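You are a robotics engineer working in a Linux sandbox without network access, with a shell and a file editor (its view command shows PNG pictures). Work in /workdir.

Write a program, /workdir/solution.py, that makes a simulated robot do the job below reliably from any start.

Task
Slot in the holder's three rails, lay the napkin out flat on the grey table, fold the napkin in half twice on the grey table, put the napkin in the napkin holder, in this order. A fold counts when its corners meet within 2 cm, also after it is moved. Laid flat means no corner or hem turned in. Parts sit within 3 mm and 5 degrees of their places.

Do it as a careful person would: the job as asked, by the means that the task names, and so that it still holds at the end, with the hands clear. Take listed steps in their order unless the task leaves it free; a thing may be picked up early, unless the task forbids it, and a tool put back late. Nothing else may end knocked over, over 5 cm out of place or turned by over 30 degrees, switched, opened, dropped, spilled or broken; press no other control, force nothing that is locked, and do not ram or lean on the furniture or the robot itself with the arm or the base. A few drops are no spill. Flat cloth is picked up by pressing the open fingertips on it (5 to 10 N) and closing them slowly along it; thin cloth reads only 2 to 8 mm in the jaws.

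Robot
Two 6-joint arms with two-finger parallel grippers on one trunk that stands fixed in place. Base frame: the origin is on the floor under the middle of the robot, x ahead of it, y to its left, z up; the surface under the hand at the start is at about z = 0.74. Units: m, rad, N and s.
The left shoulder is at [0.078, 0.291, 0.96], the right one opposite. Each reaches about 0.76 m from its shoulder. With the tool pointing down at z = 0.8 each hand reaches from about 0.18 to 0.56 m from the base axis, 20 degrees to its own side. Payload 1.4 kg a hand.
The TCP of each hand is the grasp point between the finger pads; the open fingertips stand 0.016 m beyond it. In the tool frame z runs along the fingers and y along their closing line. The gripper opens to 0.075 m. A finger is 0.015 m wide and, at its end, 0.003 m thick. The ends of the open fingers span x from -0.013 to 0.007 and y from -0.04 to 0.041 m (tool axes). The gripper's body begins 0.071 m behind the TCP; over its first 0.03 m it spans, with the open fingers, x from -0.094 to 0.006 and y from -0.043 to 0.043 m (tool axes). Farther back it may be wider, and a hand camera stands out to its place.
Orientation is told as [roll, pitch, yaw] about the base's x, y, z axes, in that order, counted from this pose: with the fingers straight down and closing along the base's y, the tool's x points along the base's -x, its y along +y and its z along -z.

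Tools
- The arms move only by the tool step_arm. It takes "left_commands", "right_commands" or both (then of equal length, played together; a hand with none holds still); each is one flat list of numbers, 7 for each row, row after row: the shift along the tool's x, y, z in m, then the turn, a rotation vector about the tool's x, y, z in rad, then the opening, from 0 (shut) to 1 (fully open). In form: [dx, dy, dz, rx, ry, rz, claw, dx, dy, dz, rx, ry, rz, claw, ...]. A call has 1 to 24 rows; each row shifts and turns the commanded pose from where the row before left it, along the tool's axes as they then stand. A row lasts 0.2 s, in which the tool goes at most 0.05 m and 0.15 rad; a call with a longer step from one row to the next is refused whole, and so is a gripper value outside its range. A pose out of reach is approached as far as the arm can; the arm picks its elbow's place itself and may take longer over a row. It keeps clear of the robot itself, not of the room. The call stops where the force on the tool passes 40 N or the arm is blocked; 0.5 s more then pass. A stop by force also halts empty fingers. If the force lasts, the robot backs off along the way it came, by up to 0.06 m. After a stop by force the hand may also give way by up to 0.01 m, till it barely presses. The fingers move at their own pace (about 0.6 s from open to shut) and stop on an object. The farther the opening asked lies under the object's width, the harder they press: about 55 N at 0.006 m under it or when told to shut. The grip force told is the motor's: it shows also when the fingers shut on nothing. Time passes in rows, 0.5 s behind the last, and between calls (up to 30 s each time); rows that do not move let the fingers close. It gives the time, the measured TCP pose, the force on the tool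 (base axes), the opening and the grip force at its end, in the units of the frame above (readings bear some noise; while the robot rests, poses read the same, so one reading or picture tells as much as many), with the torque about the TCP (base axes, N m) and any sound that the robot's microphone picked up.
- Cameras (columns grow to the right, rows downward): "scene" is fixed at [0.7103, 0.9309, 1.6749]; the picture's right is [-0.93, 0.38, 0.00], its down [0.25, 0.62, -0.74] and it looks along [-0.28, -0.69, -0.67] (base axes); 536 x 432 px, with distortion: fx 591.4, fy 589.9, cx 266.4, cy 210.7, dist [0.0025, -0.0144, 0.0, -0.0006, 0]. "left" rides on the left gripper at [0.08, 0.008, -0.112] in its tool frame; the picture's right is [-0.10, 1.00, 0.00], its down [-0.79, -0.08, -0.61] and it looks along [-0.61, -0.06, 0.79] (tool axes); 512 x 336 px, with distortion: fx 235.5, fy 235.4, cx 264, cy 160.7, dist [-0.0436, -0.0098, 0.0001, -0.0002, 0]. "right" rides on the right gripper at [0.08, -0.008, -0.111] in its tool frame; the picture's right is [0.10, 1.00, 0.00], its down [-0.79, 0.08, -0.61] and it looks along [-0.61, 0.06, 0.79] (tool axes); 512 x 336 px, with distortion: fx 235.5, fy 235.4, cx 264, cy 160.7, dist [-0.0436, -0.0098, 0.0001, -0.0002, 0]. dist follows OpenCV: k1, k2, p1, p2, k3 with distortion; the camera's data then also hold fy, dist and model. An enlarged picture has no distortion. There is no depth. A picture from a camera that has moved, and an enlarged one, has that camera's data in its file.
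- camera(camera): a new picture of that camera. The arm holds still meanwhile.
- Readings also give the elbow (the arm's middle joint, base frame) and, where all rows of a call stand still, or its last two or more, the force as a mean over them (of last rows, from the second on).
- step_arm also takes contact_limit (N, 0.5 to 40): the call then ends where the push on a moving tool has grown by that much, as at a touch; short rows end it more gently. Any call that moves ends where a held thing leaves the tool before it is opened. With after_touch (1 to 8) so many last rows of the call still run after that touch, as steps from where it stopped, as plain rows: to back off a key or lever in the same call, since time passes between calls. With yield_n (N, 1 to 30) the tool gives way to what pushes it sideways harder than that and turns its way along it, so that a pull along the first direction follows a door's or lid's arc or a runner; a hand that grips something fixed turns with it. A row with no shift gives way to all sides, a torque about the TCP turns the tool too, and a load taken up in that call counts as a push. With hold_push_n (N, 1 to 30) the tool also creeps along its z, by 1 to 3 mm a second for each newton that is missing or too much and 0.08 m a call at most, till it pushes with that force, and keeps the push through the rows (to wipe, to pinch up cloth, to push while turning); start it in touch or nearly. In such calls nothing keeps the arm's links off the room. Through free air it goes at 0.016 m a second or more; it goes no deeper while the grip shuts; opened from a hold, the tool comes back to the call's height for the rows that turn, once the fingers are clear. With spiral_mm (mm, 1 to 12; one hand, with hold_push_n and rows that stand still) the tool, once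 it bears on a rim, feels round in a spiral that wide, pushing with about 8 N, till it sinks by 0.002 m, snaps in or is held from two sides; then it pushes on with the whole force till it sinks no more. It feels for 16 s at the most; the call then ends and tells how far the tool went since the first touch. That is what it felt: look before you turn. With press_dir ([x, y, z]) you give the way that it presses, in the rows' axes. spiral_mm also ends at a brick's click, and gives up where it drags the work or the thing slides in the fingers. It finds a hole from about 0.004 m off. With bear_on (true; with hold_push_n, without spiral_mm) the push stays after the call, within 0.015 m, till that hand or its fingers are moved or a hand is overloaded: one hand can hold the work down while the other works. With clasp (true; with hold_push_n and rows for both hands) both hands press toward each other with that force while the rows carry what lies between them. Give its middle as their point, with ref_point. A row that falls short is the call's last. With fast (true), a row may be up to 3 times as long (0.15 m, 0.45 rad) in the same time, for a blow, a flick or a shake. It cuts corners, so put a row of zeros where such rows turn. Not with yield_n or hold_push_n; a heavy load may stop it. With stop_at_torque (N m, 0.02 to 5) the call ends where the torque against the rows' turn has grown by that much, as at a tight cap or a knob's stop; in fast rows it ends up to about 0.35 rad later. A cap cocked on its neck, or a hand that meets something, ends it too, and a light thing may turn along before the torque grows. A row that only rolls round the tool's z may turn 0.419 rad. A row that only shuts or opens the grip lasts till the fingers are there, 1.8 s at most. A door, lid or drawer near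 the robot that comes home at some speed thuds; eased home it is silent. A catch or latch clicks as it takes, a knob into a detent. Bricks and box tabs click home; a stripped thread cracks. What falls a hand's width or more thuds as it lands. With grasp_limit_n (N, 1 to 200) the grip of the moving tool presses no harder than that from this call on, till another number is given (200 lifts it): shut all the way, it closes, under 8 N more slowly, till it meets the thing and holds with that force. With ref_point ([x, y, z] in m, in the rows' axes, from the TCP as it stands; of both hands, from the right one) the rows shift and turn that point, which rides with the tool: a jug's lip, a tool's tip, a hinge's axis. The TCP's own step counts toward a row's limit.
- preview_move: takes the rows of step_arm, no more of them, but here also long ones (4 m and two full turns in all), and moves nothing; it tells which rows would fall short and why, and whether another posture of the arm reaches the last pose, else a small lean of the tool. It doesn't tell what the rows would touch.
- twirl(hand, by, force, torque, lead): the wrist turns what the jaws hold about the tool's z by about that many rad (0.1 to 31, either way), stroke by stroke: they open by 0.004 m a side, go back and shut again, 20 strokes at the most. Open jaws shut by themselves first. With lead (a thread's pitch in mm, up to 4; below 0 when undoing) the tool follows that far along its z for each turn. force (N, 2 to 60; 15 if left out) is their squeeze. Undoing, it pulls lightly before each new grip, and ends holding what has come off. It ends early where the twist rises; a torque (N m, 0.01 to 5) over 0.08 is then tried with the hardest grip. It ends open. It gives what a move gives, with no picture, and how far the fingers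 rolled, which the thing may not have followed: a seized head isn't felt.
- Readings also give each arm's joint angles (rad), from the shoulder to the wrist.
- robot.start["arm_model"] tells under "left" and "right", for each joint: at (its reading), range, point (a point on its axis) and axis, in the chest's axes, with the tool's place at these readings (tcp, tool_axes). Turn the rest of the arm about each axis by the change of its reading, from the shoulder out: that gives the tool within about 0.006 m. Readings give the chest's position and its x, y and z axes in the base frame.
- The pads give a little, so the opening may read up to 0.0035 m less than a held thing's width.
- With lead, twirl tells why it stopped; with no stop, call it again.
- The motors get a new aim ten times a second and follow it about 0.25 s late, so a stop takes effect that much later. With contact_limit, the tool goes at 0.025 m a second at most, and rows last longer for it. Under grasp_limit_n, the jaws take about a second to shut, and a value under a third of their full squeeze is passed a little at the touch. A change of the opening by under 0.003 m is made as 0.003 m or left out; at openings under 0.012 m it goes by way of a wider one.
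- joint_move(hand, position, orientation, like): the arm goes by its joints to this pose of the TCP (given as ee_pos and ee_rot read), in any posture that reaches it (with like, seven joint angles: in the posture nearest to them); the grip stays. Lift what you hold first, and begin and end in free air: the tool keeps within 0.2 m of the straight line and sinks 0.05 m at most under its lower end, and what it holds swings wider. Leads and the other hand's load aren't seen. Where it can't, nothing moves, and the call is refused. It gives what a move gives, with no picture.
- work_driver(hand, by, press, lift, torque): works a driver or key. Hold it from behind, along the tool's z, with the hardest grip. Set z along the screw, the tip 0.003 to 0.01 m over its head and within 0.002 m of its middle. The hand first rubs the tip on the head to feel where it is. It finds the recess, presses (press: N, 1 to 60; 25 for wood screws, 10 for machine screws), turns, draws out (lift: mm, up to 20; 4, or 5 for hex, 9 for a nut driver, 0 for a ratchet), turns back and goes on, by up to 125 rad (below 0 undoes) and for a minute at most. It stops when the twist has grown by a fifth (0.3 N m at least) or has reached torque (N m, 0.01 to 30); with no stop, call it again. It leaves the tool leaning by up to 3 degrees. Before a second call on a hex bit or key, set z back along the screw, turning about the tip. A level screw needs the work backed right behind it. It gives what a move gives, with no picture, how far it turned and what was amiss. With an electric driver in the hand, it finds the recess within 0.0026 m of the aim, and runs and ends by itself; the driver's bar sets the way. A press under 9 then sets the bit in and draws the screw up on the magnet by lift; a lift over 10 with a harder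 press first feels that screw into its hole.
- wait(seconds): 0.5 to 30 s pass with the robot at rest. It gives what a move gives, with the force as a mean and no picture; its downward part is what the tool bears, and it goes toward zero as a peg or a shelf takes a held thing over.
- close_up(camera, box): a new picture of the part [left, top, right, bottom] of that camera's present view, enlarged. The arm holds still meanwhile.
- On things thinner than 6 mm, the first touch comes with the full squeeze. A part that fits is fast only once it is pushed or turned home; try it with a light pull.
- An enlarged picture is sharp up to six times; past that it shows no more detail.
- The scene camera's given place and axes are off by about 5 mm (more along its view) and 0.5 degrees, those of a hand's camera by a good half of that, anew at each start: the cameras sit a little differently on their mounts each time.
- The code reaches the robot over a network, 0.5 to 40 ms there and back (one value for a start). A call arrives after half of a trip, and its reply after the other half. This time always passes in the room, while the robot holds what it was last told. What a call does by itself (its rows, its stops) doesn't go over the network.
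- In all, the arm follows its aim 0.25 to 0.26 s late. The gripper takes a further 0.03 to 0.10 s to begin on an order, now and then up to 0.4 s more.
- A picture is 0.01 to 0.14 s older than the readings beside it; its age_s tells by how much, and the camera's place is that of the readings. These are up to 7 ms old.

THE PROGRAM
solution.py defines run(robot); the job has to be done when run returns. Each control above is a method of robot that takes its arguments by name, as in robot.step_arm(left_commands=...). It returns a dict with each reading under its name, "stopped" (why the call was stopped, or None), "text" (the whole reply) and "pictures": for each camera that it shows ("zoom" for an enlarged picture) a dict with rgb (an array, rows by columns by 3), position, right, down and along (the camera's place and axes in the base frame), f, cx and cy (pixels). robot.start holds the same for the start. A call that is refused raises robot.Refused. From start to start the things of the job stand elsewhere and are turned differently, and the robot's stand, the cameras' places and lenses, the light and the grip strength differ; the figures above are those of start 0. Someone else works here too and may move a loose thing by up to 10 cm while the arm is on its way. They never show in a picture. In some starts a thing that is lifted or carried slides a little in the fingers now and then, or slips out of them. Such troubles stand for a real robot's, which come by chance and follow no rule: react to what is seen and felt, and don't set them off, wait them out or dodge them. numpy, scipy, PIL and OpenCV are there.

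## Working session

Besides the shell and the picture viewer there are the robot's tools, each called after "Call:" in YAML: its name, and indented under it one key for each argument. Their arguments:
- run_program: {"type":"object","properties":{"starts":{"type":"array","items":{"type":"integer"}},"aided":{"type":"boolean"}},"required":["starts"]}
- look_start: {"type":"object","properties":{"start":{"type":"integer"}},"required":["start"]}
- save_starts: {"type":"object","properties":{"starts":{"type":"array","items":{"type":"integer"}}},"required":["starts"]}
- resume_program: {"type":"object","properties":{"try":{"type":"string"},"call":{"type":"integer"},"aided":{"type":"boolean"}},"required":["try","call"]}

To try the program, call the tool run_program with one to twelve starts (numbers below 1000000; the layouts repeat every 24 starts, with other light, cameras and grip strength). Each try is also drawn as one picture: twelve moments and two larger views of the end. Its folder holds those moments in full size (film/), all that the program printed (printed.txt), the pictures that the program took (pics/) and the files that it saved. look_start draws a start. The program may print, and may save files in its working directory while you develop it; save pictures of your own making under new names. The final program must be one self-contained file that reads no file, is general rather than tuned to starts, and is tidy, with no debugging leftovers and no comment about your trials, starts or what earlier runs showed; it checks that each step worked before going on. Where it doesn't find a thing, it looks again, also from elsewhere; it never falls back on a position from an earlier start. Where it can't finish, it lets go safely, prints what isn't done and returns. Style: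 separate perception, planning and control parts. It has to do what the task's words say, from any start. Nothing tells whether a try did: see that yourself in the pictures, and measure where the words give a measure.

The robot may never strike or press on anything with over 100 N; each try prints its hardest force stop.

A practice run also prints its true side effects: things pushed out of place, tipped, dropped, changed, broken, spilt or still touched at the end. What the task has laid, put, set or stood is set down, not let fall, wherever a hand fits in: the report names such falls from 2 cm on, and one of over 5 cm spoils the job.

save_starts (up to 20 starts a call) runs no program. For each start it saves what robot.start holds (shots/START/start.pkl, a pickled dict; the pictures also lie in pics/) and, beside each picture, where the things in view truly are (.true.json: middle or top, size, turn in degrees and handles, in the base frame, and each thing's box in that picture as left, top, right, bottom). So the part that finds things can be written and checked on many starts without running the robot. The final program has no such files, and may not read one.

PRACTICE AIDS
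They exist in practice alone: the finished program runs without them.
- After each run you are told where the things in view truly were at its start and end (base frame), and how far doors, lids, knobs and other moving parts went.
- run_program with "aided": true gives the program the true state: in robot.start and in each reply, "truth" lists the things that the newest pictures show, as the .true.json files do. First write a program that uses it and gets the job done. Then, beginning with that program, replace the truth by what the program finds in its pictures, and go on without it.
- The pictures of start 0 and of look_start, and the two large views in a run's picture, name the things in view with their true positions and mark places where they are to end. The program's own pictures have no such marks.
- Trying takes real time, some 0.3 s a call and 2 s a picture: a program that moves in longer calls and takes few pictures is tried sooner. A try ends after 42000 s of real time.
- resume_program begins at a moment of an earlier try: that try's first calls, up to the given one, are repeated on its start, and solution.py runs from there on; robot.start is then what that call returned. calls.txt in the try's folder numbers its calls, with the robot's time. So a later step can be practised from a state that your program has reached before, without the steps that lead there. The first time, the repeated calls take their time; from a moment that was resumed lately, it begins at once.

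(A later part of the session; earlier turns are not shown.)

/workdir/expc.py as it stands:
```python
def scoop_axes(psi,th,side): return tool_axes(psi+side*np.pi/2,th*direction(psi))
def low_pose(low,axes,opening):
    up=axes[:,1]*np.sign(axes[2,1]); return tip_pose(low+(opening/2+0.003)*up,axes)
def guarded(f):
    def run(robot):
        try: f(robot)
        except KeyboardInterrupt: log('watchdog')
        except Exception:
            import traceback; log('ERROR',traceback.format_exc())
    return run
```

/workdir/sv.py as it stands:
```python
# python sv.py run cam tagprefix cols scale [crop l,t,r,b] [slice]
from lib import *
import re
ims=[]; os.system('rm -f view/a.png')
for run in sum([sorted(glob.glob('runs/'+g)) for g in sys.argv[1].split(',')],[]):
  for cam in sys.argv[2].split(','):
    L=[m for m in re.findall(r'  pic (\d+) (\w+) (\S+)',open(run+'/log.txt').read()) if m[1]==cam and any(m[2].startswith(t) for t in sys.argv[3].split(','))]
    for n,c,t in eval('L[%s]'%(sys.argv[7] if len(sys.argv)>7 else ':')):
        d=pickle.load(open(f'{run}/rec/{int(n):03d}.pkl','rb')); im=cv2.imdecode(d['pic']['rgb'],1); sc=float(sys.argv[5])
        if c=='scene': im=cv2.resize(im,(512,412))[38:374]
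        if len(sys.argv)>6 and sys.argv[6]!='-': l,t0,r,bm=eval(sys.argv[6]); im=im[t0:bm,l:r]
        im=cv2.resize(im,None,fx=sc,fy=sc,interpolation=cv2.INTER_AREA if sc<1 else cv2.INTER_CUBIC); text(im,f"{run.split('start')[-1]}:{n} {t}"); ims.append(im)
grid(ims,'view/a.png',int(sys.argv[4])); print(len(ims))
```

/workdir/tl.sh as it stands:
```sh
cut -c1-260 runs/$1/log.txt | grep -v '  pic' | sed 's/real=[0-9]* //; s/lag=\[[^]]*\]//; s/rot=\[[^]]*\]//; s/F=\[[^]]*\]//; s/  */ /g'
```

```bash
cd /workdir && ls && cat exp.py && wc -l parts/*.py
```

```text
an1.py
an10.py
an11.py
an12.py
an13.py
an14.py
an15.py
an16.py
an2.py
an3.py
an4.py
an5.py
an6.py
an7.py
an8.py
an9.py
big.py
build.py
coll.pkl
crop.py
ds.pkl
ds.py
ds1.log
ds1.pkl
ds2.pkl
dv.py
e.py
e1.py
e2.py
e3.py
ed.py
err.pkl
err2.pkl
exp.py
exp_full.py
exp_turn.py
expc.py
fz.py
gr.py
grid.py
hm.py
lg.sh
lib.py
lying.pkl
mock.py
mock2.py
parts
parts_039
parts_043
parts_049
parts_050
parts_061
parts_072
parts_076
parts_078
parts_082
pics
pin.py
plan.py
pv.py
rt.py
runs
sheet.py
shots
solution.py
st.py
start0
sv.py
t1.py
t10.py
t11.py
t12.py
t13.py
t14.py
t15.py
t16.py
t17.py
t18.py
t19.py
t2.py
t20.py
t21.py
t22.py
t23.py
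t24.py
t25.py
t26.py
t27.py
t28.py
t29.py
t3.py
t30.py
t31.py
t32.py
t33.py
t4.py
t40.py
t41.py
t42.py
t43.py
t44.py
t45.py
t46.py
t47.py
t48.py
t49.py
t5.py
t51.py
t52.py
t53.py
t54.py
t6.py
t60.py
t61.py
t62.py
t7.py
t8.py
t9.py
tl.sh
v.py
view
zc.py
import glob
@guarded
def run(robot):
    b,extra=restore(Bench,robot,glob.glob(f'/workdir/runs/061_start{start_number()}/ck_flat_*.pkl')[0]); DEV['limit']=600; DEV['judge']=lambda *a:True
    f=Folder(b); s=b.check_sheet(flat_pose(Spreader(b).place(.44,0),0),SPREAD)
    s=f.halve(s); checkpoint(b,'half')
    if s: s=f.quarter(s); checkpoint(b,'quarter')
    if s: log('PUT',f.put_in_holder(s))
    18 parts/base0.py
    93 parts/dev.py
    35 parts/p00_head.py
    66 parts/p05_dev.py
    91 parts/p10_geometry.py
   182 parts/p20_view.py
   100 parts/p22_holder.py
    93 parts/p24_calibration.py
   116 parts/p26_rails.py
   112 parts/p30_napkin.py
    62 parts/p32_sheet.py
    21 parts/p34_hems.py
   108 parts/p40_kin.py
   120 parts/p42_poses.py
   153 parts/p44_grips.py
    51 parts/p45_folds.py
    97 parts/p46_slots.py
   239 parts/p60_control.py
   134 parts/p70_job.py
   143 parts/p72_cloth.py
   173 parts/p74_spread.py
   233 parts/p76_rails.py
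   272 parts/p78_fold.py
    40 parts/p90_run.py
  2752 total
```

```bash
cd /workdir && cat parts/p78*.py
```

```text
class Folder:
    """Folds the napkin in half twice, and puts it in the holder. Each step gives the sheet that it leaves, or None."""

    TILT = 0.5
    RIDGE_OPENING, INSET = 0.045, 0.018

    def __init__(self, bench):
        self.bench, self.rig, self.hands = bench, bench.rig, ClothHands(bench)

    def look_over(self, arm, sheet, yaw, z):
        """The sheet, which stands so high, as this arm's camera sees it from above. None if it is not there."""
        pose = view_pose(arm, sheet.frame.p - (sheet.half[1] - 0.08) * direction(yaw), yaw, 0.3, 0.25)
        if pose is None:
            return sheet
        self.bench.travel({arm: pose}, JAW_TRAVEL)
        DEV['tag'] = 'over'  #DEV
        points = sheet.outline_in(Sight(self.rig.look(arm.name), z))
        seen = sheet.fitted(points) if len(points) > 150 else None
        if seen: log('  over', arm.name, len(points), ((sheet.frame.inverse() @ seen.frame).p * 1000).round(1), round(seen.frame.yaw - sheet.frame.yaw, 3), (seen.half * 2000).round())  #DEV
        return seen if seen is not None and norm(seen.frame.p - sheet.frame.p) < 0.04 else None

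    def find_corner(self, arm, sheet, corner, hover, z=TABLE_Z + 0.001):
        """The frame of one of the sheet's corners, as the camera sees it from close by. None if it is not there."""
        self.bench.travel({arm: hover}, JAW_TRAVEL)
        DEV['tag'] = 'corner'  #DEV
        points = sheet.outline_in(Sight(self.rig.look(arm.name), z))
        points = points[np.linalg.norm(points - sheet.at(*corner), axis=1) < 0.1]
        seen = sheet.fitted(points, 1e-4) if len(points) > 70 else None
        if seen: log('  corner', arm.name, corner, len(points), ((seen.at(*corner) - sheet.at(*corner)) @ sheet.frame.R * 1000).round(1), round(seen.frame.yaw - sheet.frame.yaw, 3))  #DEV
        if seen is None or np.linalg.norm((points - seen.at(*corner))[:, :2], axis=1).min() > 0.015:
            return None
        return Pose(seen.at(*corner), seen.frame.R)

    def bring_to(self, sheet, place, slack, turn):
        """Slides the sheet to a place, if it lies farther from it than slack or is turned by more than turn."""
        for _ in range(4):
            if sheet is None or norm(sheet.frame.p - place.p) < slack and abs(wrap(sheet.frame.yaw - place.yaw)) < turn:
                return sheet
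            step = flat_pose(place.p, sheet.frame.yaw + np.clip(wrap(place.yaw - sheet.frame.yaw), -1.2, 1.2))
            spots = [sheet.frame.p] + sorted((sheet.at(u, v) for u in (-0.4, 0.4) for v in (-0.4, 0.4)), key=lambda spot: norm(spot - place.p))
            if not self.hands.slide(spots, step @ sheet.frame.inverse()):
                return None
            sheet = self.bench.check_sheet(step, sheet.half)
        return None

    def find_middle(self, arm, sheet, pose):
        """Where the middle line ends on this arm's side: it looks at both corners, with the hand standing as in pose.

        The sheet's x runs across the middle line. Gives None if it sees neither corner."""
        side = np.sign((sheet.frame.inverse() @ pose.p)[1])
        seen = self.look_over(arm, sheet, tool_yaw(pose), TABLE_Z + 0.002)
        if seen is None:
            return None
        for run in (0.13, 0.1, 0.07, 0.04, 0.0):
            raised = carry_pose(pose @ FINGERTIP + (0.1 - 0.3 * run) * UP, tool_yaw(pose), np.clip(pose.R[:, 2] @ direction(tool_yaw(pose)), -0.3, 0.3))
            hovers = {end: arm.chain.solve(raised.shifted(end * run * sheet.frame.R[:, 0]))[0] for end in (-1, 1)}
            if all(arm.chain.off_stand(q) > 0.035 for q in hovers.values()):
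                break
        corners = {end: self.find_corner(arm, seen, (end, side), arm.chain.forward(q)) for end, q in hovers.items()}
        found = [corner.p - end * HALF_SIDE * seen.frame.R[:, 0] for end, corner in corners.items() if corner is not None]
        return np.mean(found, axis=0) if found else None

    def lay(self, arms, crease, bite, approach):
        """Lifts the pinched line and draws it down to the pose crease, whose x points at the hems.

        bite is how far the cloth reaches up between the fingers. approach lists distances from the end, each with a height."""
        rig = self.rig
        across = heading(arms[0].tip - arms[1].tip) + np.pi / 2 if len(arms) == 2 else heading(arms[0].pose.R[:, 1])
        line = flat_pose(at_height(np.mean([arm.tip for arm in arms], axis=0), TABLE_Z + 0.012), crease.yaw + wrap(across - crease.yaw, np.pi))
        holds = {arm: line.inverse() @ tip_pose(at_height(arm.tip, (arm.goal @ FINGERTIP)[2]), arm.pose.R) for arm in arms}

        def station(back, height, tilt=self.TILT):
            """Each hand tilts toward the hems as near to tilt as it can."""
            tilts = sorted(np.arange(-3, 12) * 0.1, key=lambda other: abs(other - tilt))
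            poses = {arm: [crease @ Pose([bite + back, 0.0, height], rot([0.0, -each, 0.0])) @ hold for each in tilts] for arm, hold in holds.items()}
            return {arm: Way(next((pose for pose in poses[arm] if can_hold(arm, pose)), poses[arm][0])) for arm in arms}

        top = station(*approach[0])
        rig.move(*[{arm: Way(arching(line @ hold, top[arm].pose, part, up)) for arm, hold in holds.items()}
                   for part, up in ((0.0, 0.35), (0.15, 0.7), (0.4, 1.0), (0.7, 1.0), (1.0, 1.0))], speed=0.02)
        zoom(rig, 'z-lifted', crease @ [0.25, 0, 0.13]); log('  widths', [a.width for a in arms])  #DEV
        rig.move(*[station(*place) for place in (*approach[1:], (0.012, 0.025), (-0.003, 0.012))], speed=0.015, settle=0.003)
        zoom(rig, 'z-laid', crease @ [0.08, 0, 0]); log('  widths', [a.width for a in arms])  #DEV
        rig.move({rig.left: Way(opening=0.018)}, *[{rig.left: station(*place)[rig.left]} for place in
                                                   ((-0.007, 0.012), (-bite - 0.005, 0.02, 0.2), (-bite, 0.08, 0.1), (0.1, 0.1, 0.1))], speed=0.012)

    def halve(self, sheet):
        """Pinches up the middle line, lifts that, and lays both halves down behind it."""
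        bench, rig, opening = self.bench, self.rig, self.RIDGE_OPENING
        place, poses = half_place(bench.holder), {}
        for arm in bench.arms:
            inset = -self.INSET * arm.side * sheet.frame.R[:, 1]
            outside = pinch_pose(arm, sheet.at(0, arm.side) + inset, heading(inset), 0.0, bench.holder)[0]
            bench.rest([rig.other(arm)])
            middle = None if outside is None else self.find_middle(arm, sheet, outside)
            if middle is None:
                return None
            poses[arm] = pinch_pose(arm, middle + inset, sheet.frame.yaw - np.pi / 2, 0.0, bench.holder, 0.25 - 0.05 * arm.side)[0]
        if None in poses.values():
            return None
        log('FOLD', {a.name: (p @ FINGERTIP).round(3).tolist() + [round(tool_yaw(p), 2), round(float(np.arccos(-p.R[2, 2])), 2)] for a, p in poses.items()})  #DEV
        bench.travel({arm: hovering(pose) for arm, pose in poses.items()}, opening)
        empty = bench.arms
        for tilt in (0.0, 0.0, 0.015, -0.015):
            empty = self.hands.pinch({arm: tilted(poses[arm], tilt) for arm in empty}, opening, within=0.0025)
            if not empty:
                zoom(rig, 'z-pinched', sheet.frame.p)  #DEV
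                free = HALF_SIDE - 0.028
                self.lay(bench.arms, place @ flat_pose([0.0, -HALF_SIDE / 2, 0.0], np.pi / 2), 0.02, ((free + 0.12, free + 0.042), (free - 0.03, free - 0.015)))
                return Sheet(place, HALVED)
        self.hands.unpinch(bench.arms, opening)
        return None

    def follow_crease(self, place):
        """Runs the right hand along the crease to its near end, one finger under it, and takes it there.

        Gives the frame of the sheet's near open corner for each arm, or None."""
        rig, (left, right) = self.rig, self.bench.arms
        sheet = Sheet(place, HALVED)
        frame = Pose(sheet.at(-1, 1), place.R)
        begin = (frame.inverse() @ right.tip)[0]
        own = frame @ Pose((begin + self.INSET - NAPKIN_SIDE) * AHEAD)

        def under(x, way=0.15, opening=0.03):
            return {right: Way(own @ scoop_pose([x, HemPoses.HOLD[1], 0.012], np.pi / 2 + way, 0.0, opening), opening)}

        rig.move(under(0.31, -0.3, 0.008), under(0.29, -0.1), speed=0.009, free=False)
        for x in (.29, .2, .12):  #DEV
            rig.move(under(x), speed=0.012, free=False); DEV['tag'] = 'trace'; rig.look('right'); zoom(rig, 'z-trace', place.p)  #DEV
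        rig.move(under(0.06), speed=0.012, free=False)
        corner = self.find_corner(left, sheet, (-1, 1), frame @ carry_pose([0.02, -0.03, 0.08], -0.9), TABLE_Z + 0.002)
        if corner is None:
            return None
        own = own @ Pose((frame.inverse() @ corner.p)[0] * AHEAD)
        rig.move(under(HemPoses.HOLD[0]), speed=0.012, free=False, settle=0.004)
        DEV['tag'] = 'trace'; rig.look('right'); zoom(rig, 'z-trace', place.p)  #DEV
        rig.move(under(HemPoses.HOLD[0], opening=0.0), {right: Way()}, speed=0.009, free=False)
        return {left: Pose(corner.p, frame.R), right: own} if self.hands.holding() else None

    def straddle(self, frame):
        """Takes the hanging hem between the left hand's open fingers, by sight. Tells whether all of it lies between them."""
        rig, left = self.rig, self.rig.left
        rig.move({left: Way(frame @ HemPoses.straddling(0.09, 0.06))}, {left: Way(frame @ HemPoses.straddling(0.085))}, speed=0.025, settle=0.004)
        DEV['tag'] = 'ready'  #DEV
        middle = frame @ HemPoses.straddling(0.04)
        cloth = cloth_across(rig.look("left"), middle @ FINGERTIP, middle.R[:, 1])
        log('  hem across', cloth)  #DEV
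        if cloth is None or np.ptp(cloth) > 0.05 or not -0.03 < cloth.mean() < 0.04:
            return False
        aside = np.clip(cloth.mean(), -0.018, 0.03)
        rig.move(*[{left: Way(frame @ HemPoses.straddling(back, aside))} for back in (0.08, 0.075, 0.0)], speed=0.012, free=False)
        DEV['tag'] = 'in'  #DEV
        cloth = cloth_across(rig.look("left"), left.tip + 0.01 * left.pose.R[:, 2], left.pose.R[:, 1])
        log('  hem across', cloth)  #DEV
        if cloth is not None and np.abs(cloth).max() < 0.042:
            return True
        rig.go(left, frame @ HemPoses.straddling(0.085, aside), speed=0.012, free=False)
        return False

    def take_hem(self, frames):
        """Takes the hem with both hands. Tells whether they hold it; if not, it lies as before."""
        rig, (left, right), hem = self.rig, self.bench.arms, HemPoses

        def tracing(tip, swerve=0.5, roll=0.0, opening=JAW_TRAVEL):
            return {left: Way(frames[left] @ scoop_pose(tip, -swerve, roll, opening), opening)}

        def lifting(*where):
            return {right: Way(frames[right] @ hem.lifting(*where))}

        rig.move({left: Way(frames[left] @ hem.straddling(0.09, 0.1), JAW_TRAVEL)}, lifting(0.05, 0.005, 0.5), lifting(0.09, 0.03, 1.0), speed=0.02, settle=0.004)
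        hem_shot(rig, frames, 'ready')  #DEV
        if self.straddle(frames[left]):
            rig.move(tracing(hem.ENTRY + [0.0, 0.025, -0.006], 0.25, 0.6) | lifting(0.07, 0.0, 1.0),
                     tracing(hem.GRIP) | lifting(0.04, -0.006, 0.4), speed=0.012, free=False)
            hem_shot(rig, frames, 'aside')  #DEV
            rig.move(tracing(hem.GRIP + 0.003 * UP, opening=0.0), {left: Way()}, speed=0.009, free=False)
            if len(self.hands.holding()) == 2:
                return True
            rig.move(tracing(hem.GRIP, opening=0.02), tracing(hem.GRIP + [-0.04, 0.06, 0.02], opening=0.02), speed=0.015, free=False)
        rig.move(tracing(hem.GRIP + [-0.05, 0.07, 0.1], 0.3, 0.5), lifting(0.05, -0.01, 0.5), lifting(0.01, -0.015, 0.0),
                 {right: Way(opening=0.02)}, lifting(0.025, -0.06, 0.0), lifting(0.09, -0.06, 0.0), speed=0.018, free=False)
        return False

    def turn_hem(self, frames):
        """Draws the sheet in by the held hem, and turns that over onto the far one, which it looks for on the way."""
        rig, (left, right) = self.rig, self.bench.arms
        grips, far = {left: HemPoses.GRIP * [-1, 1, 0], right: HemPoses.HOLD * [-1, 1, 0]}, 0.19 * AHEAD

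        def leg(corner, least=0.0):
            """The hands for this place of the held corner. Each tilts as little more than least as it can."""
            poses = {arm: [frames[arm] @ HemPoses.turning(arm, corner + grip, tilt) for tilt in np.arange(least, 0.61, 0.1)] for arm, grip in grips.items()}
            return {arm: Way(next((pose for pose in poses[arm] if can_hold(arm, pose)), poses[arm][-1])) for arm in grips}

        rig.move(leg([0.05, 0.0, 0.07], 0.6), leg([0.03, 0.003, 0.14], 0.3), leg([0.03, 0.005, 0.2], 0.2), leg([0.03, -0.004, 0.145], 0.1),
                 leg([0.07, -0.01, 0.11]), leg([0.135, -0.012, 0.04]), speed=0.012, free=False)
        hem_shot(rig, frames, 'mid')  #DEV
        seen = far_corner(Sight(rig.look("left"), TABLE_Z + 0.003), frames[left], far, 0.125)
        log('  far', None if seen is None else (seen * 1000).round())  #DEV
        far = far if seen is None else seen
        rig.move(leg(far + [-0.021, -0.008, 0.022]), speed=0.012, free=False, settle=0.003)
        hem_shot(rig, frames, 'land'); log('  tilts', [round(float(a.pose.R[2, 1]), 2) for a in grips])  #DEV
        parting = {arm: Way(way.pose, 0.06) for arm, way in leg(far + [0.006, -0.008, 0.028]).items()}
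        rig.move(parting, leg(far + [0.028, -0.008, 0.036]), speed=0.008, free=False)
        hem_shot(rig, frames, 'open')  #DEV
        self.hands.withdraw(grips)
        return frames[left] @ Pose(far - [HALF_SIDE / 2, HALF_SIDE / 2, 0.0])

    def quarter(self, sheet):
        """Turns the near end of the halved napkin over onto the far one. The quarter's x points from its last crease to its hems."""
        frames = self.follow_crease(sheet.frame)
        if frames is not None and self.take_hem(frames):
            return self.bench.check_sheet(self.turn_hem(frames), QUARTERED)
        return None

    def scoop(self, crease):
        """Takes a crease, whose x points into the cloth, by its faces with the left hand. Tells whether that holds it.

        One finger rests on the table like a dustpan, and the right hand slides the napkin up it."""
        rig, (left, right), inward, opening = self.rig, self.bench.arms, crease.R[:, 0], 0.04
        stroke, press = 0.045 * inward, -6.0 * UP

        def pan(x, z, opening=opening):
            return crease @ scoop_pose([x, 0.0, z], 0.0, np.pi, opening)

        end = pinch_pose(right, crease @ [0.04, 0.0, 0.0], crease.yaw + np.pi, 1.1, self.bench.holder, 0.4)[0]
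        if end is None:
            return False
        begin = end.shifted(stroke)
        self.bench.travel({left: pan(-0.025, 0.07), right: hovering(begin)}, opening)
        rig.move({left: Way(pan(-0.011, 0.012)), right: Way(begin.shifted(0.015 * UP), 0.06)}, speed=0.025, settle=0.003)
        self.hands.rock(self.hands.touch_down({right: begin}))
        rig.go(left, pan(-0.011, -0.004), push=-4.0 * UP, speed=0.006, free=False)
        rig.go(right, right.goal.shifted(-stroke - 0.01 * inward), push=press, speed=0.008, free=False)
        DEV['tag'] = 'under'; rig.look("left"); napkin_truth('under')  #DEV
        rig.move({left: Way(pan(-0.011, 0.006)), right: Way(right.pose, push=press)}, {left: Way(pan(-0.011, 0.008, 0.0), 0.0)}, {left: Way()},
                 speed=0.009, free=False)
        log('  scooped', left.width)  #DEV
        self.hands.withdraw([right] if self.hands.holding() else [left, right])
        return bool(self.hands.holding())

    def tow_in(self, arm):
        """Draws the held crease over the right rail, and lays it down before the left one. Gives the napkin's place."""
        inside = self.bench.holder @ flat_pose([0.0, 0.0, BASE_TOP], -np.pi / 2)

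        def station(x, z, lean, opening=0.0):
            return {arm: Way(inside @ scoop_pose([x, -0.009, z], 0.0, np.pi, opening, lean), opening)}

        self.rig.move(station(0.2, 0.066, 0.85), speed=0.015); zoom(self.rig, 'z-tow', inside @ [.25, 0, 0])  #DEV
        self.rig.move(station(0.2, 0.066, 0.85), station(0.11, 0.066, 0.7), station(0.05, 0.06, 0.6), station(-0.04, 0.028, 0.6),
                      station(-0.052, 0.014, 0.55), speed=0.015, settle=0.003)
        zoom(self.rig, 'z-laid', inside.p)  #DEV
        self.rig.move(station(-0.068, 0.014, 0.3, 0.03), station(-0.085, 0.028, 0.1, 0.04), station(-0.085, 0.08, 0.1, 0.04), speed=0.012, free=False)
        return inside

    def put_in_holder(self, sheet):
        """Turns the quarter's last crease to the holder, scoops it up and draws it in."""
        bench, arm = self.bench, self.rig.left
        for _ in range(4):
            bench.look_at_holder(arm)
            beside = flat_pose(bench.holder @ [-0.015, -0.35, 0.0], bench.holder.yaw - 1.5)
            sheet = self.bring_to(sheet, beside, 0.03, 0.15)
            if sheet is None:
                return None
            seen = self.look_over(arm, sheet, -0.7, TABLE_Z + 0.008)
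            if seen is not None and self.scoop(flat_pose(seen.at(-1, 0), seen.frame.yaw)):
                inside = self.tow_in(arm)
                sheet = bench.check_sheet(inside, QUARTERED)
                return sheet if sheet is not None and np.abs(inside.inverse() @ sheet.frame.p)[:2].max() < 0.03 else None
            sheet = bench.check_sheet(sheet.frame, QUARTERED)
        return None
```

Call:
resume_program:
  try: "061_start114"
  call: 238
  aided: true

```text
start 114: the program ran to its end; ended at 394 s after 48 calls; force stops 0; side effects: napkin is still touched; picture: runs/083_start114/film.png
truly, at the start (base frame, m): rhinestone rail middle [0.264, 0.147, 0.752], turned 85.0 degrees; rhinestone rail middle [0.327, 0.24, 0.752], turned 79.0 degrees; rhinestone rail middle [0.381, 0.214, 0.752], turned -87.0 degrees; napkin middle [0.458, -0.144, 0.755], its own corners [[0.508, -0.11, 0.741], [0.546, -0.179, 0.751], [0.445, -0.303, 0.741], [0.383, -0.041, 0.741]], 37% lying open; grey table top [0.595, -0.07, 0.74], turned -90.0 degrees; napkin holder top [0.54, 0.205, 0.748], turned -90.0 degrees; napkin holder middle [0.54, 0.205, 0.766], turned -90.0 degrees; little drawer middle [0.344, 0.455, 0.755], turned -90.0 degrees; little drawer middle [0.499, 0.415, 0.755], turned -90.0 degrees; little drawer middle [0.344, 0.58, 0.755], turned -90.0 degrees; chest top middle [0.505, 0.558, 0.755], turned -90.0 degrees
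truly, at the end (base frame, m): rhinestone rail middle [0.539, 0.091, 0.76], turned -180.0 degrees; rhinestone rail middle [0.538, 0.321, 0.76], turned -180.0 degrees; rhinestone rail middle [0.654, 0.206, 0.76], turned -90.0 degrees; napkin middle [0.431, -0.09, 0.746], its own corners [[0.415, 0.073, 0.742], [0.523, -0.225, 0.741], [0.523, -0.226, 0.741], [0.418, 0.072, 0.744]], 39% lying open; grey table top [0.595, -0.07, 0.74], turned -90.0 degrees; napkin holder top [0.54, 0.206, 0.748], turned -90.0 degrees; napkin holder middle [0.54, 0.206, 0.766], turned -90.0 degrees
truly, parts that move: brown carton left bottom flap turns from 90 (shut) to 0 (open) degrees: 0 at the start, 0 to 0 on the way, 0 at the end; brown carton left wall turns from 90 (shut) to 0 (open) degrees: 2 at the start, 2 to 2 on the way, 2 at the end; brown carton front bottom flap turns from 90 (shut) to 0 (open) degrees: 0 at the start, 0 to 0 on the way, 0 at the end
```

```bash
cd /workdir && sh tl.sh 083_start114 | grep -v '^ t=\|^NAPKIN z\|pressed' | cut -c1-260; python sv.py '083*' scene,right z-check,z-trace,trace,z-land 5 0.6
```

```text
 cal chi 0.0 err [0. 0. 0.]
 cal chi 0.0 err [0. 0. 0.]
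NAPKIN check1 open 0.99 top 0.748 [[267, 48, 741], [256, -288, 741], [590, -295, 741], [601, 30, 742]] sides [334. 336. 334. 325.]
GAPS1 xy gaps [325. 334. 334. 336. 469. 471.]
SHEET [ 422. -123.] -0.04 [330. 332.] rim [5. 4. 4. 4. 4.] unseen 0 place [ 440. -125.] 0.0
 over left 303 [ 6.1 -4.2 0. ] 0.016 [333. 330.]
 corner left (-1, np.float64(1.0)) 134 [-0.6 1.3 0. ] -0.014
 corner left (1, np.float64(1.0)) 132 [ 0.1 -3.2 0. ] 0.003
 over right 397 [ -1.7 -11. 0. ] 0.032 [327. 330.]
 corner right (-1, np.float64(-1.0)) 128 [0.2 7.6 0. ] 0.002
 corner right (1, np.float64(-1.0)) 136 [7. 3.7 0. ] 0.058
FOLD {'left': [0.43, 0.019, 0.74, -1.61, 0.2], 'right': [0.423, -0.275, 0.74, -1.61, 0.3]}
 slips {'left': np.float64(0.7), 'right': np.float64(-0.9)}
 widths {'left': 0.0023, 'right': 0.0017} 0.045
 widths [0.0023, 0.002]
 widths [0.0023, 0.002]
CHECKPOINT half call 273
 corner left (-1, 1) 140 [-6.3 55.7 0. ] -0.322
CHECKPOINT quarter call 286
7
```

View /workdir/view/a.png

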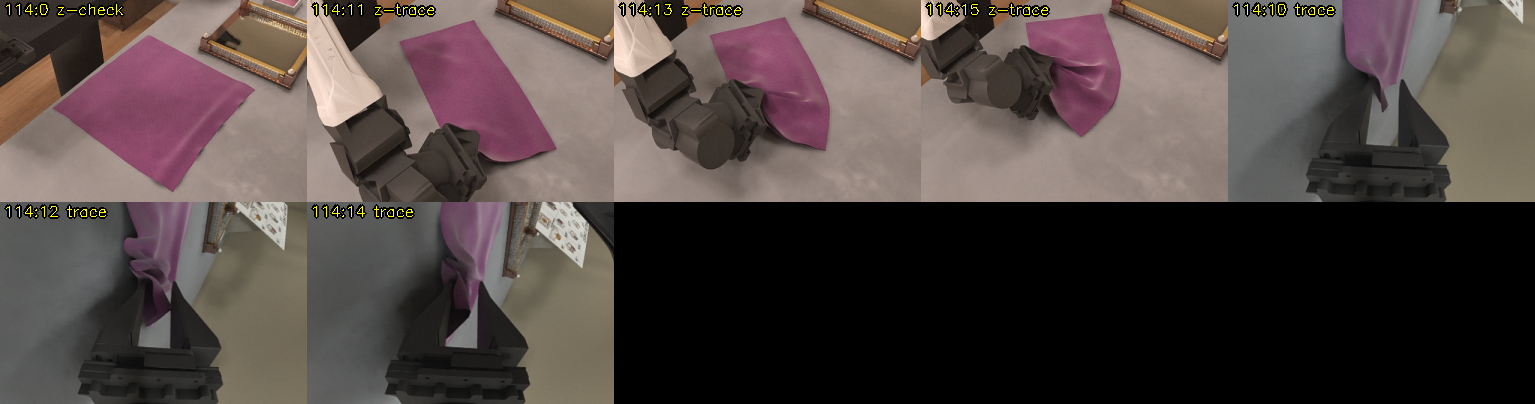

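```bash
cd /workdir && cat parts/p45*.py hm.py; cat parts/p42*.py
```

```text
# =============================================================================
# Planning: the folds
# =============================================================================

HALF_SIDE = NAPKIN_SIDE / 2
AHEAD, LEFT = direction(0.0), direction(np.pi / 2)


def half_place(holder):
    """Where the halved napkin is to lie for both hands to reach its near end: x runs along it, y from its crease to its hems."""
    corner = [0.39, min(holder.p[1] - np.interp(holder.p[0], (0.45, 0.49), (0.205, 0.17)), 0.02), TABLE_Z]
    return flat_pose(corner, -0.55) @ Pose([HALF_SIDE, -HALF_SIDE / 2, 0.0])


def scoop_pose(lower_tip, way, roll, opening, lean=1.04):
    """A hand that points this way with one finger over the other, as flat as the table lets it.

    At no roll the camera is on its left, and roll takes it down."""
    axes = tool_axes(way - np.pi / 2 + roll, lean * direction(way))
    return tip_pose(np.asarray(lower_tip) + (opening / 2 + 0.002) * np.sign(axes[2, 1]) * axes[:, 1], axes)


class HemPoses:
    """The hands' poses for the second fold, in the frame of the halved napkin's near open corner.

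    The right hand takes the end of the crease and lifts it. The left one straddles the hem where that hangs steeply,
    runs along it to the corner and takes both layers by their faces. Together they turn the hem over like a page."""

    CREASE = flat_pose([0.034, -HALF_SIDE, 0.0], np.pi / 2)
    HOLD = CREASE @ [0.028, 0.0, 0.0]
    ENTRY, GRIP = HOLD + [0.0, 0.018, 0.022], np.array([0.03, -0.045, 0.009])

    @classmethod
    def lifting(cls, height, along, room):
        """The right hand with the crease, so high and so far along the hem; room, from 0 to 1, turns it out of the other's way."""
        return scoop_pose(cls.HOLD + [0.0, along, height], np.pi / 2 + 0.15 + 0.25 * room, -0.7 * room, 0.0, 1.04 + 0.16 * room)

    @classmethod
    def straddling(cls, back, aside=0.0):
        """The left hand so far before the place where it has the hanging hem between its fingers, and shifted along its jaws."""
        pose = scoop_pose(cls.ENTRY, -0.15, 0.89, JAW_TRAVEL)
        jaws = pose.R[:, 1]
        return pose.shifted(aside * jaws - back * unit(AHEAD - jaws[0] * jaws))

    @staticmethod
    def turning(arm, tip, tilt):
        """A hand that holds the hem upright, leaning in from its side; tilt points the fingers ahead."""
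        yaw, lean = (-np.pi / 2, -0.6) if arm.side > 0 else (-1.35, 0.75)
        return tip_pose(tip, rot(-tilt * LEFT) @ tool_axes(yaw, lean * LEFT))
from lib import *
from scipy.spatial import cKDTree
exec(open('expc.py').read())
st=pickle.load(open(glob.glob('shots/*/start.pkl')[0],'rb'))
L,R=[Arm(h,st) for h in HANDS]
def box(lo,hi,n=.008): return np.stack(np.meshgrid(*[np.linspace(a,b,max(2,int((b-a)/n)+1)) for a,b in zip(lo,hi)]),-1).reshape(-1,3)
F=np.array(FINGER_SHAPE); w=np.random.RandomState(0).dirichlet([.25]*len(F),400); F=np.vstack([F,w@F])
BODY=np.vstack([box((-.094,-.043,-.101),(.006,.043,-.071)),box((-.078,-.033,-.2),(-.01,.033,-.1)),box((0,-.012,-.13),(.1,.012,-.11)),box((.068,-.02,-.135),(.103,.02,-.1))])
def cloud(p,op): return p@np.vstack([BODY,F+[0,op/2,0],(F+[0,op/2,0])*[1,-1,1]])
def gap(p,op,q,oq): return cKDTree(cloud(p,op)).query(cloud(q,oq))[0].min()


def tip_pose(tip, axes):
    """The tool's pose that has its fingertips at this point."""
    return Pose(np.asarray(tip, float) - axes @ FINGERTIP, axes)


def outward(arm, point):
    return direction(heading(np.asarray(point) - arm.chain.base))


def carry_pose(tip, yaw, lean=0.0):
    """The fingers leaning by so much about their closing line, away from the camera's side."""
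    return tip_pose(tip, tool_axes(yaw, lean * direction(yaw)))


def arms_apart(joints):
    """The gap between two arms at these joint angles."""
    return balls_apart(*(arm.chain.body(q) for arm, q in joints.items()))


def clearance(poses):
    return arms_apart({arm: arm.chain.solve(pose)[0] for arm, pose in poses.items()})


def route_clearance(joints, stages):
    """The least gap between the arms, or one and the stand, on swings through stages of joint angles."""
    gaps = []
    for stage in stages:
        for part in np.linspace(0.1, 1, 10):
            now = {arm: q + part * (stage.get(arm, q) - q) for arm, q in joints.items()}
            gaps += [arms_apart(now)] + [arm.chain.off_stand(now[arm]) + 0.013 for arm in stage]
        joints = {**joints, **stage}
    return min(gaps)


def plan_route(joints, goals, idle):
    """Stages of poses that take the arms from these joint angles to their goals, clear of the robot. Idle arms may make way."""
    singly = [{arm: pose} for arm, pose in goals.items()]
    aside = {arm: rest_pose(arm) for arm in joints if arm in goals or arm in idle}
    halfway = {arm: arm.chain.forward((joints[arm] + arm.chain.solve(pose)[0]) / 2) for arm, pose in goals.items()}
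    routes = [[goals], singly, singly[::-1]]
    routes += [[{arm: pose.shifted([out, 0.0, 0.0]) for arm, pose in halfway.items()}, goals] for out in (0.05, 0.1)]
    routes += [[{arm: pose}, goals] for arm, pose in aside.items()] + [[aside, goals]]
    best = (-np.inf, None)
    for route in routes:
        gap = route_clearance(joints, [{arm: arm.chain.solve(pose)[0] for arm, pose in stage.items()} for stage in route])
        best = (gap, route) if gap > best[0] + 0.003 else best
        if gap > 0.025:
            break
    if best[0] < .025 or best[1] is not routes[0]: log(f'  ROUTE gap {best[0]:.3f}', [i for i, r in enumerate(routes) if r is best[1]], [[a.name for a in s] for s in best[1]])  #DEV
    return best[1]


def off_holder(arm, q, holder):
    """How far the hand, but for its fingertips, keeps from the holder."""
    balls = np.delete(arm.chain.body(q)[9:], 8, axis=0)
    return min(off_box(balls, holder, (BASE_HALF, BASE_HALF, POST_TOP)), balls_apart(balls, np.c_[holder @ PEARLS, [0.011] * 4]))


def can_hold(arm, pose):
    """Whether the arm reaches this pose clear of the stand."""
    q, reached = arm.chain.solve(pose)
    return reached and arm.chain.off_stand(q) > 0.018


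def arching(begin, end, part, up):
    """The pose that has gone part of the way from one pose to another, and up of the way in height."""
    pose = begin.toward(end, part)
    return Pose(at_height(pose.p, begin.toward(end, up).p[2]), pose.R)


def can_pinch(arm, pose, holder):
    """Whether the arm reaches this low pose with something to spare, clear of the stand and the holder."""
    wrist = pose @ [-0.044, 0.0, -0.185] - arm.chain.base
    if norm(wrist[:2]) > 0.55 or abs(wrap(tool_yaw(pose) - heading(wrist))) > 2.0:
        return False
    q, reached = arm.chain.solve(pose.shifted(0.008 * outward(arm, pose.p)))
    return reached and arm.chain.off_stand(q) > 0.022 and off_holder(arm, q, holder) > 0.003


def pinch_pose(arm, point, yaw, swerve, holder, lean=0.0):
    """A reachable pose with both fingertips level at this point, turned from yaw by swerve at most, and its cost.

    It leans by lean or more, if it can."""
    turns = np.arange(-int(swerve / 0.13), int(swerve / 0.13) + 1) * 0.13
    for cost, turn, lean in sorted((abs(turn) + 0.8 * abs(part - lean), turn, part) for turn in turns
                                   for part in np.arange(-6, 7) * 0.1):
        pose = carry_pose(point, yaw + turn, lean)
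        if can_pinch(arm, pose, holder):
            return pose, cost
    return None, np.inf


def view_pose(arm, target, yaw, height, slant=0.31):
    """A reachable pose from which the arm's camera, about so high, sees the target clear of the fingers."""
    sight = unit([-0.3, 0.0, 0.95])
    for back in np.arange(0.0, 0.4, 0.03):
        for lift in (height, height - 0.03, height - 0.06):
            eye = target + lift * (UP - slant * direction(yaw)) - back * outward(arm, target)
            eye[0] = max(eye[0], NEAREST_X)
            axes = tool_axes(yaw)
            turn = np.cross(axes @ sight, unit(target - eye))
            axes = rot(unit(turn) * np.arcsin(norm(turn))) @ axes
            pose = Pose(eye - axes @ arm.mount.p, axes)
            q, reached = arm.chain.solve(pose)
            if reached and pose.p[0] > NEAREST_X and pose.p[2] > TABLE_Z + 0.1 and arm.chain.off_stand(q) > 0.02:
                return pose
    return None


def rest_pose(arm):
    return carry_pose([0.29, 0.42 * arm.side, 0.94], 0.0)


def tool_yaw(pose):
    """The yaw that tool_axes takes for this pose, lean aside."""
    lean = np.cross(-UP, pose.R[:, 2])
    upright = rot(-unit(lean) * np.arccos(np.clip(-pose.R[2, 2], -1, 1))) @ pose.R
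    return heading(-upright[:, 0])
```

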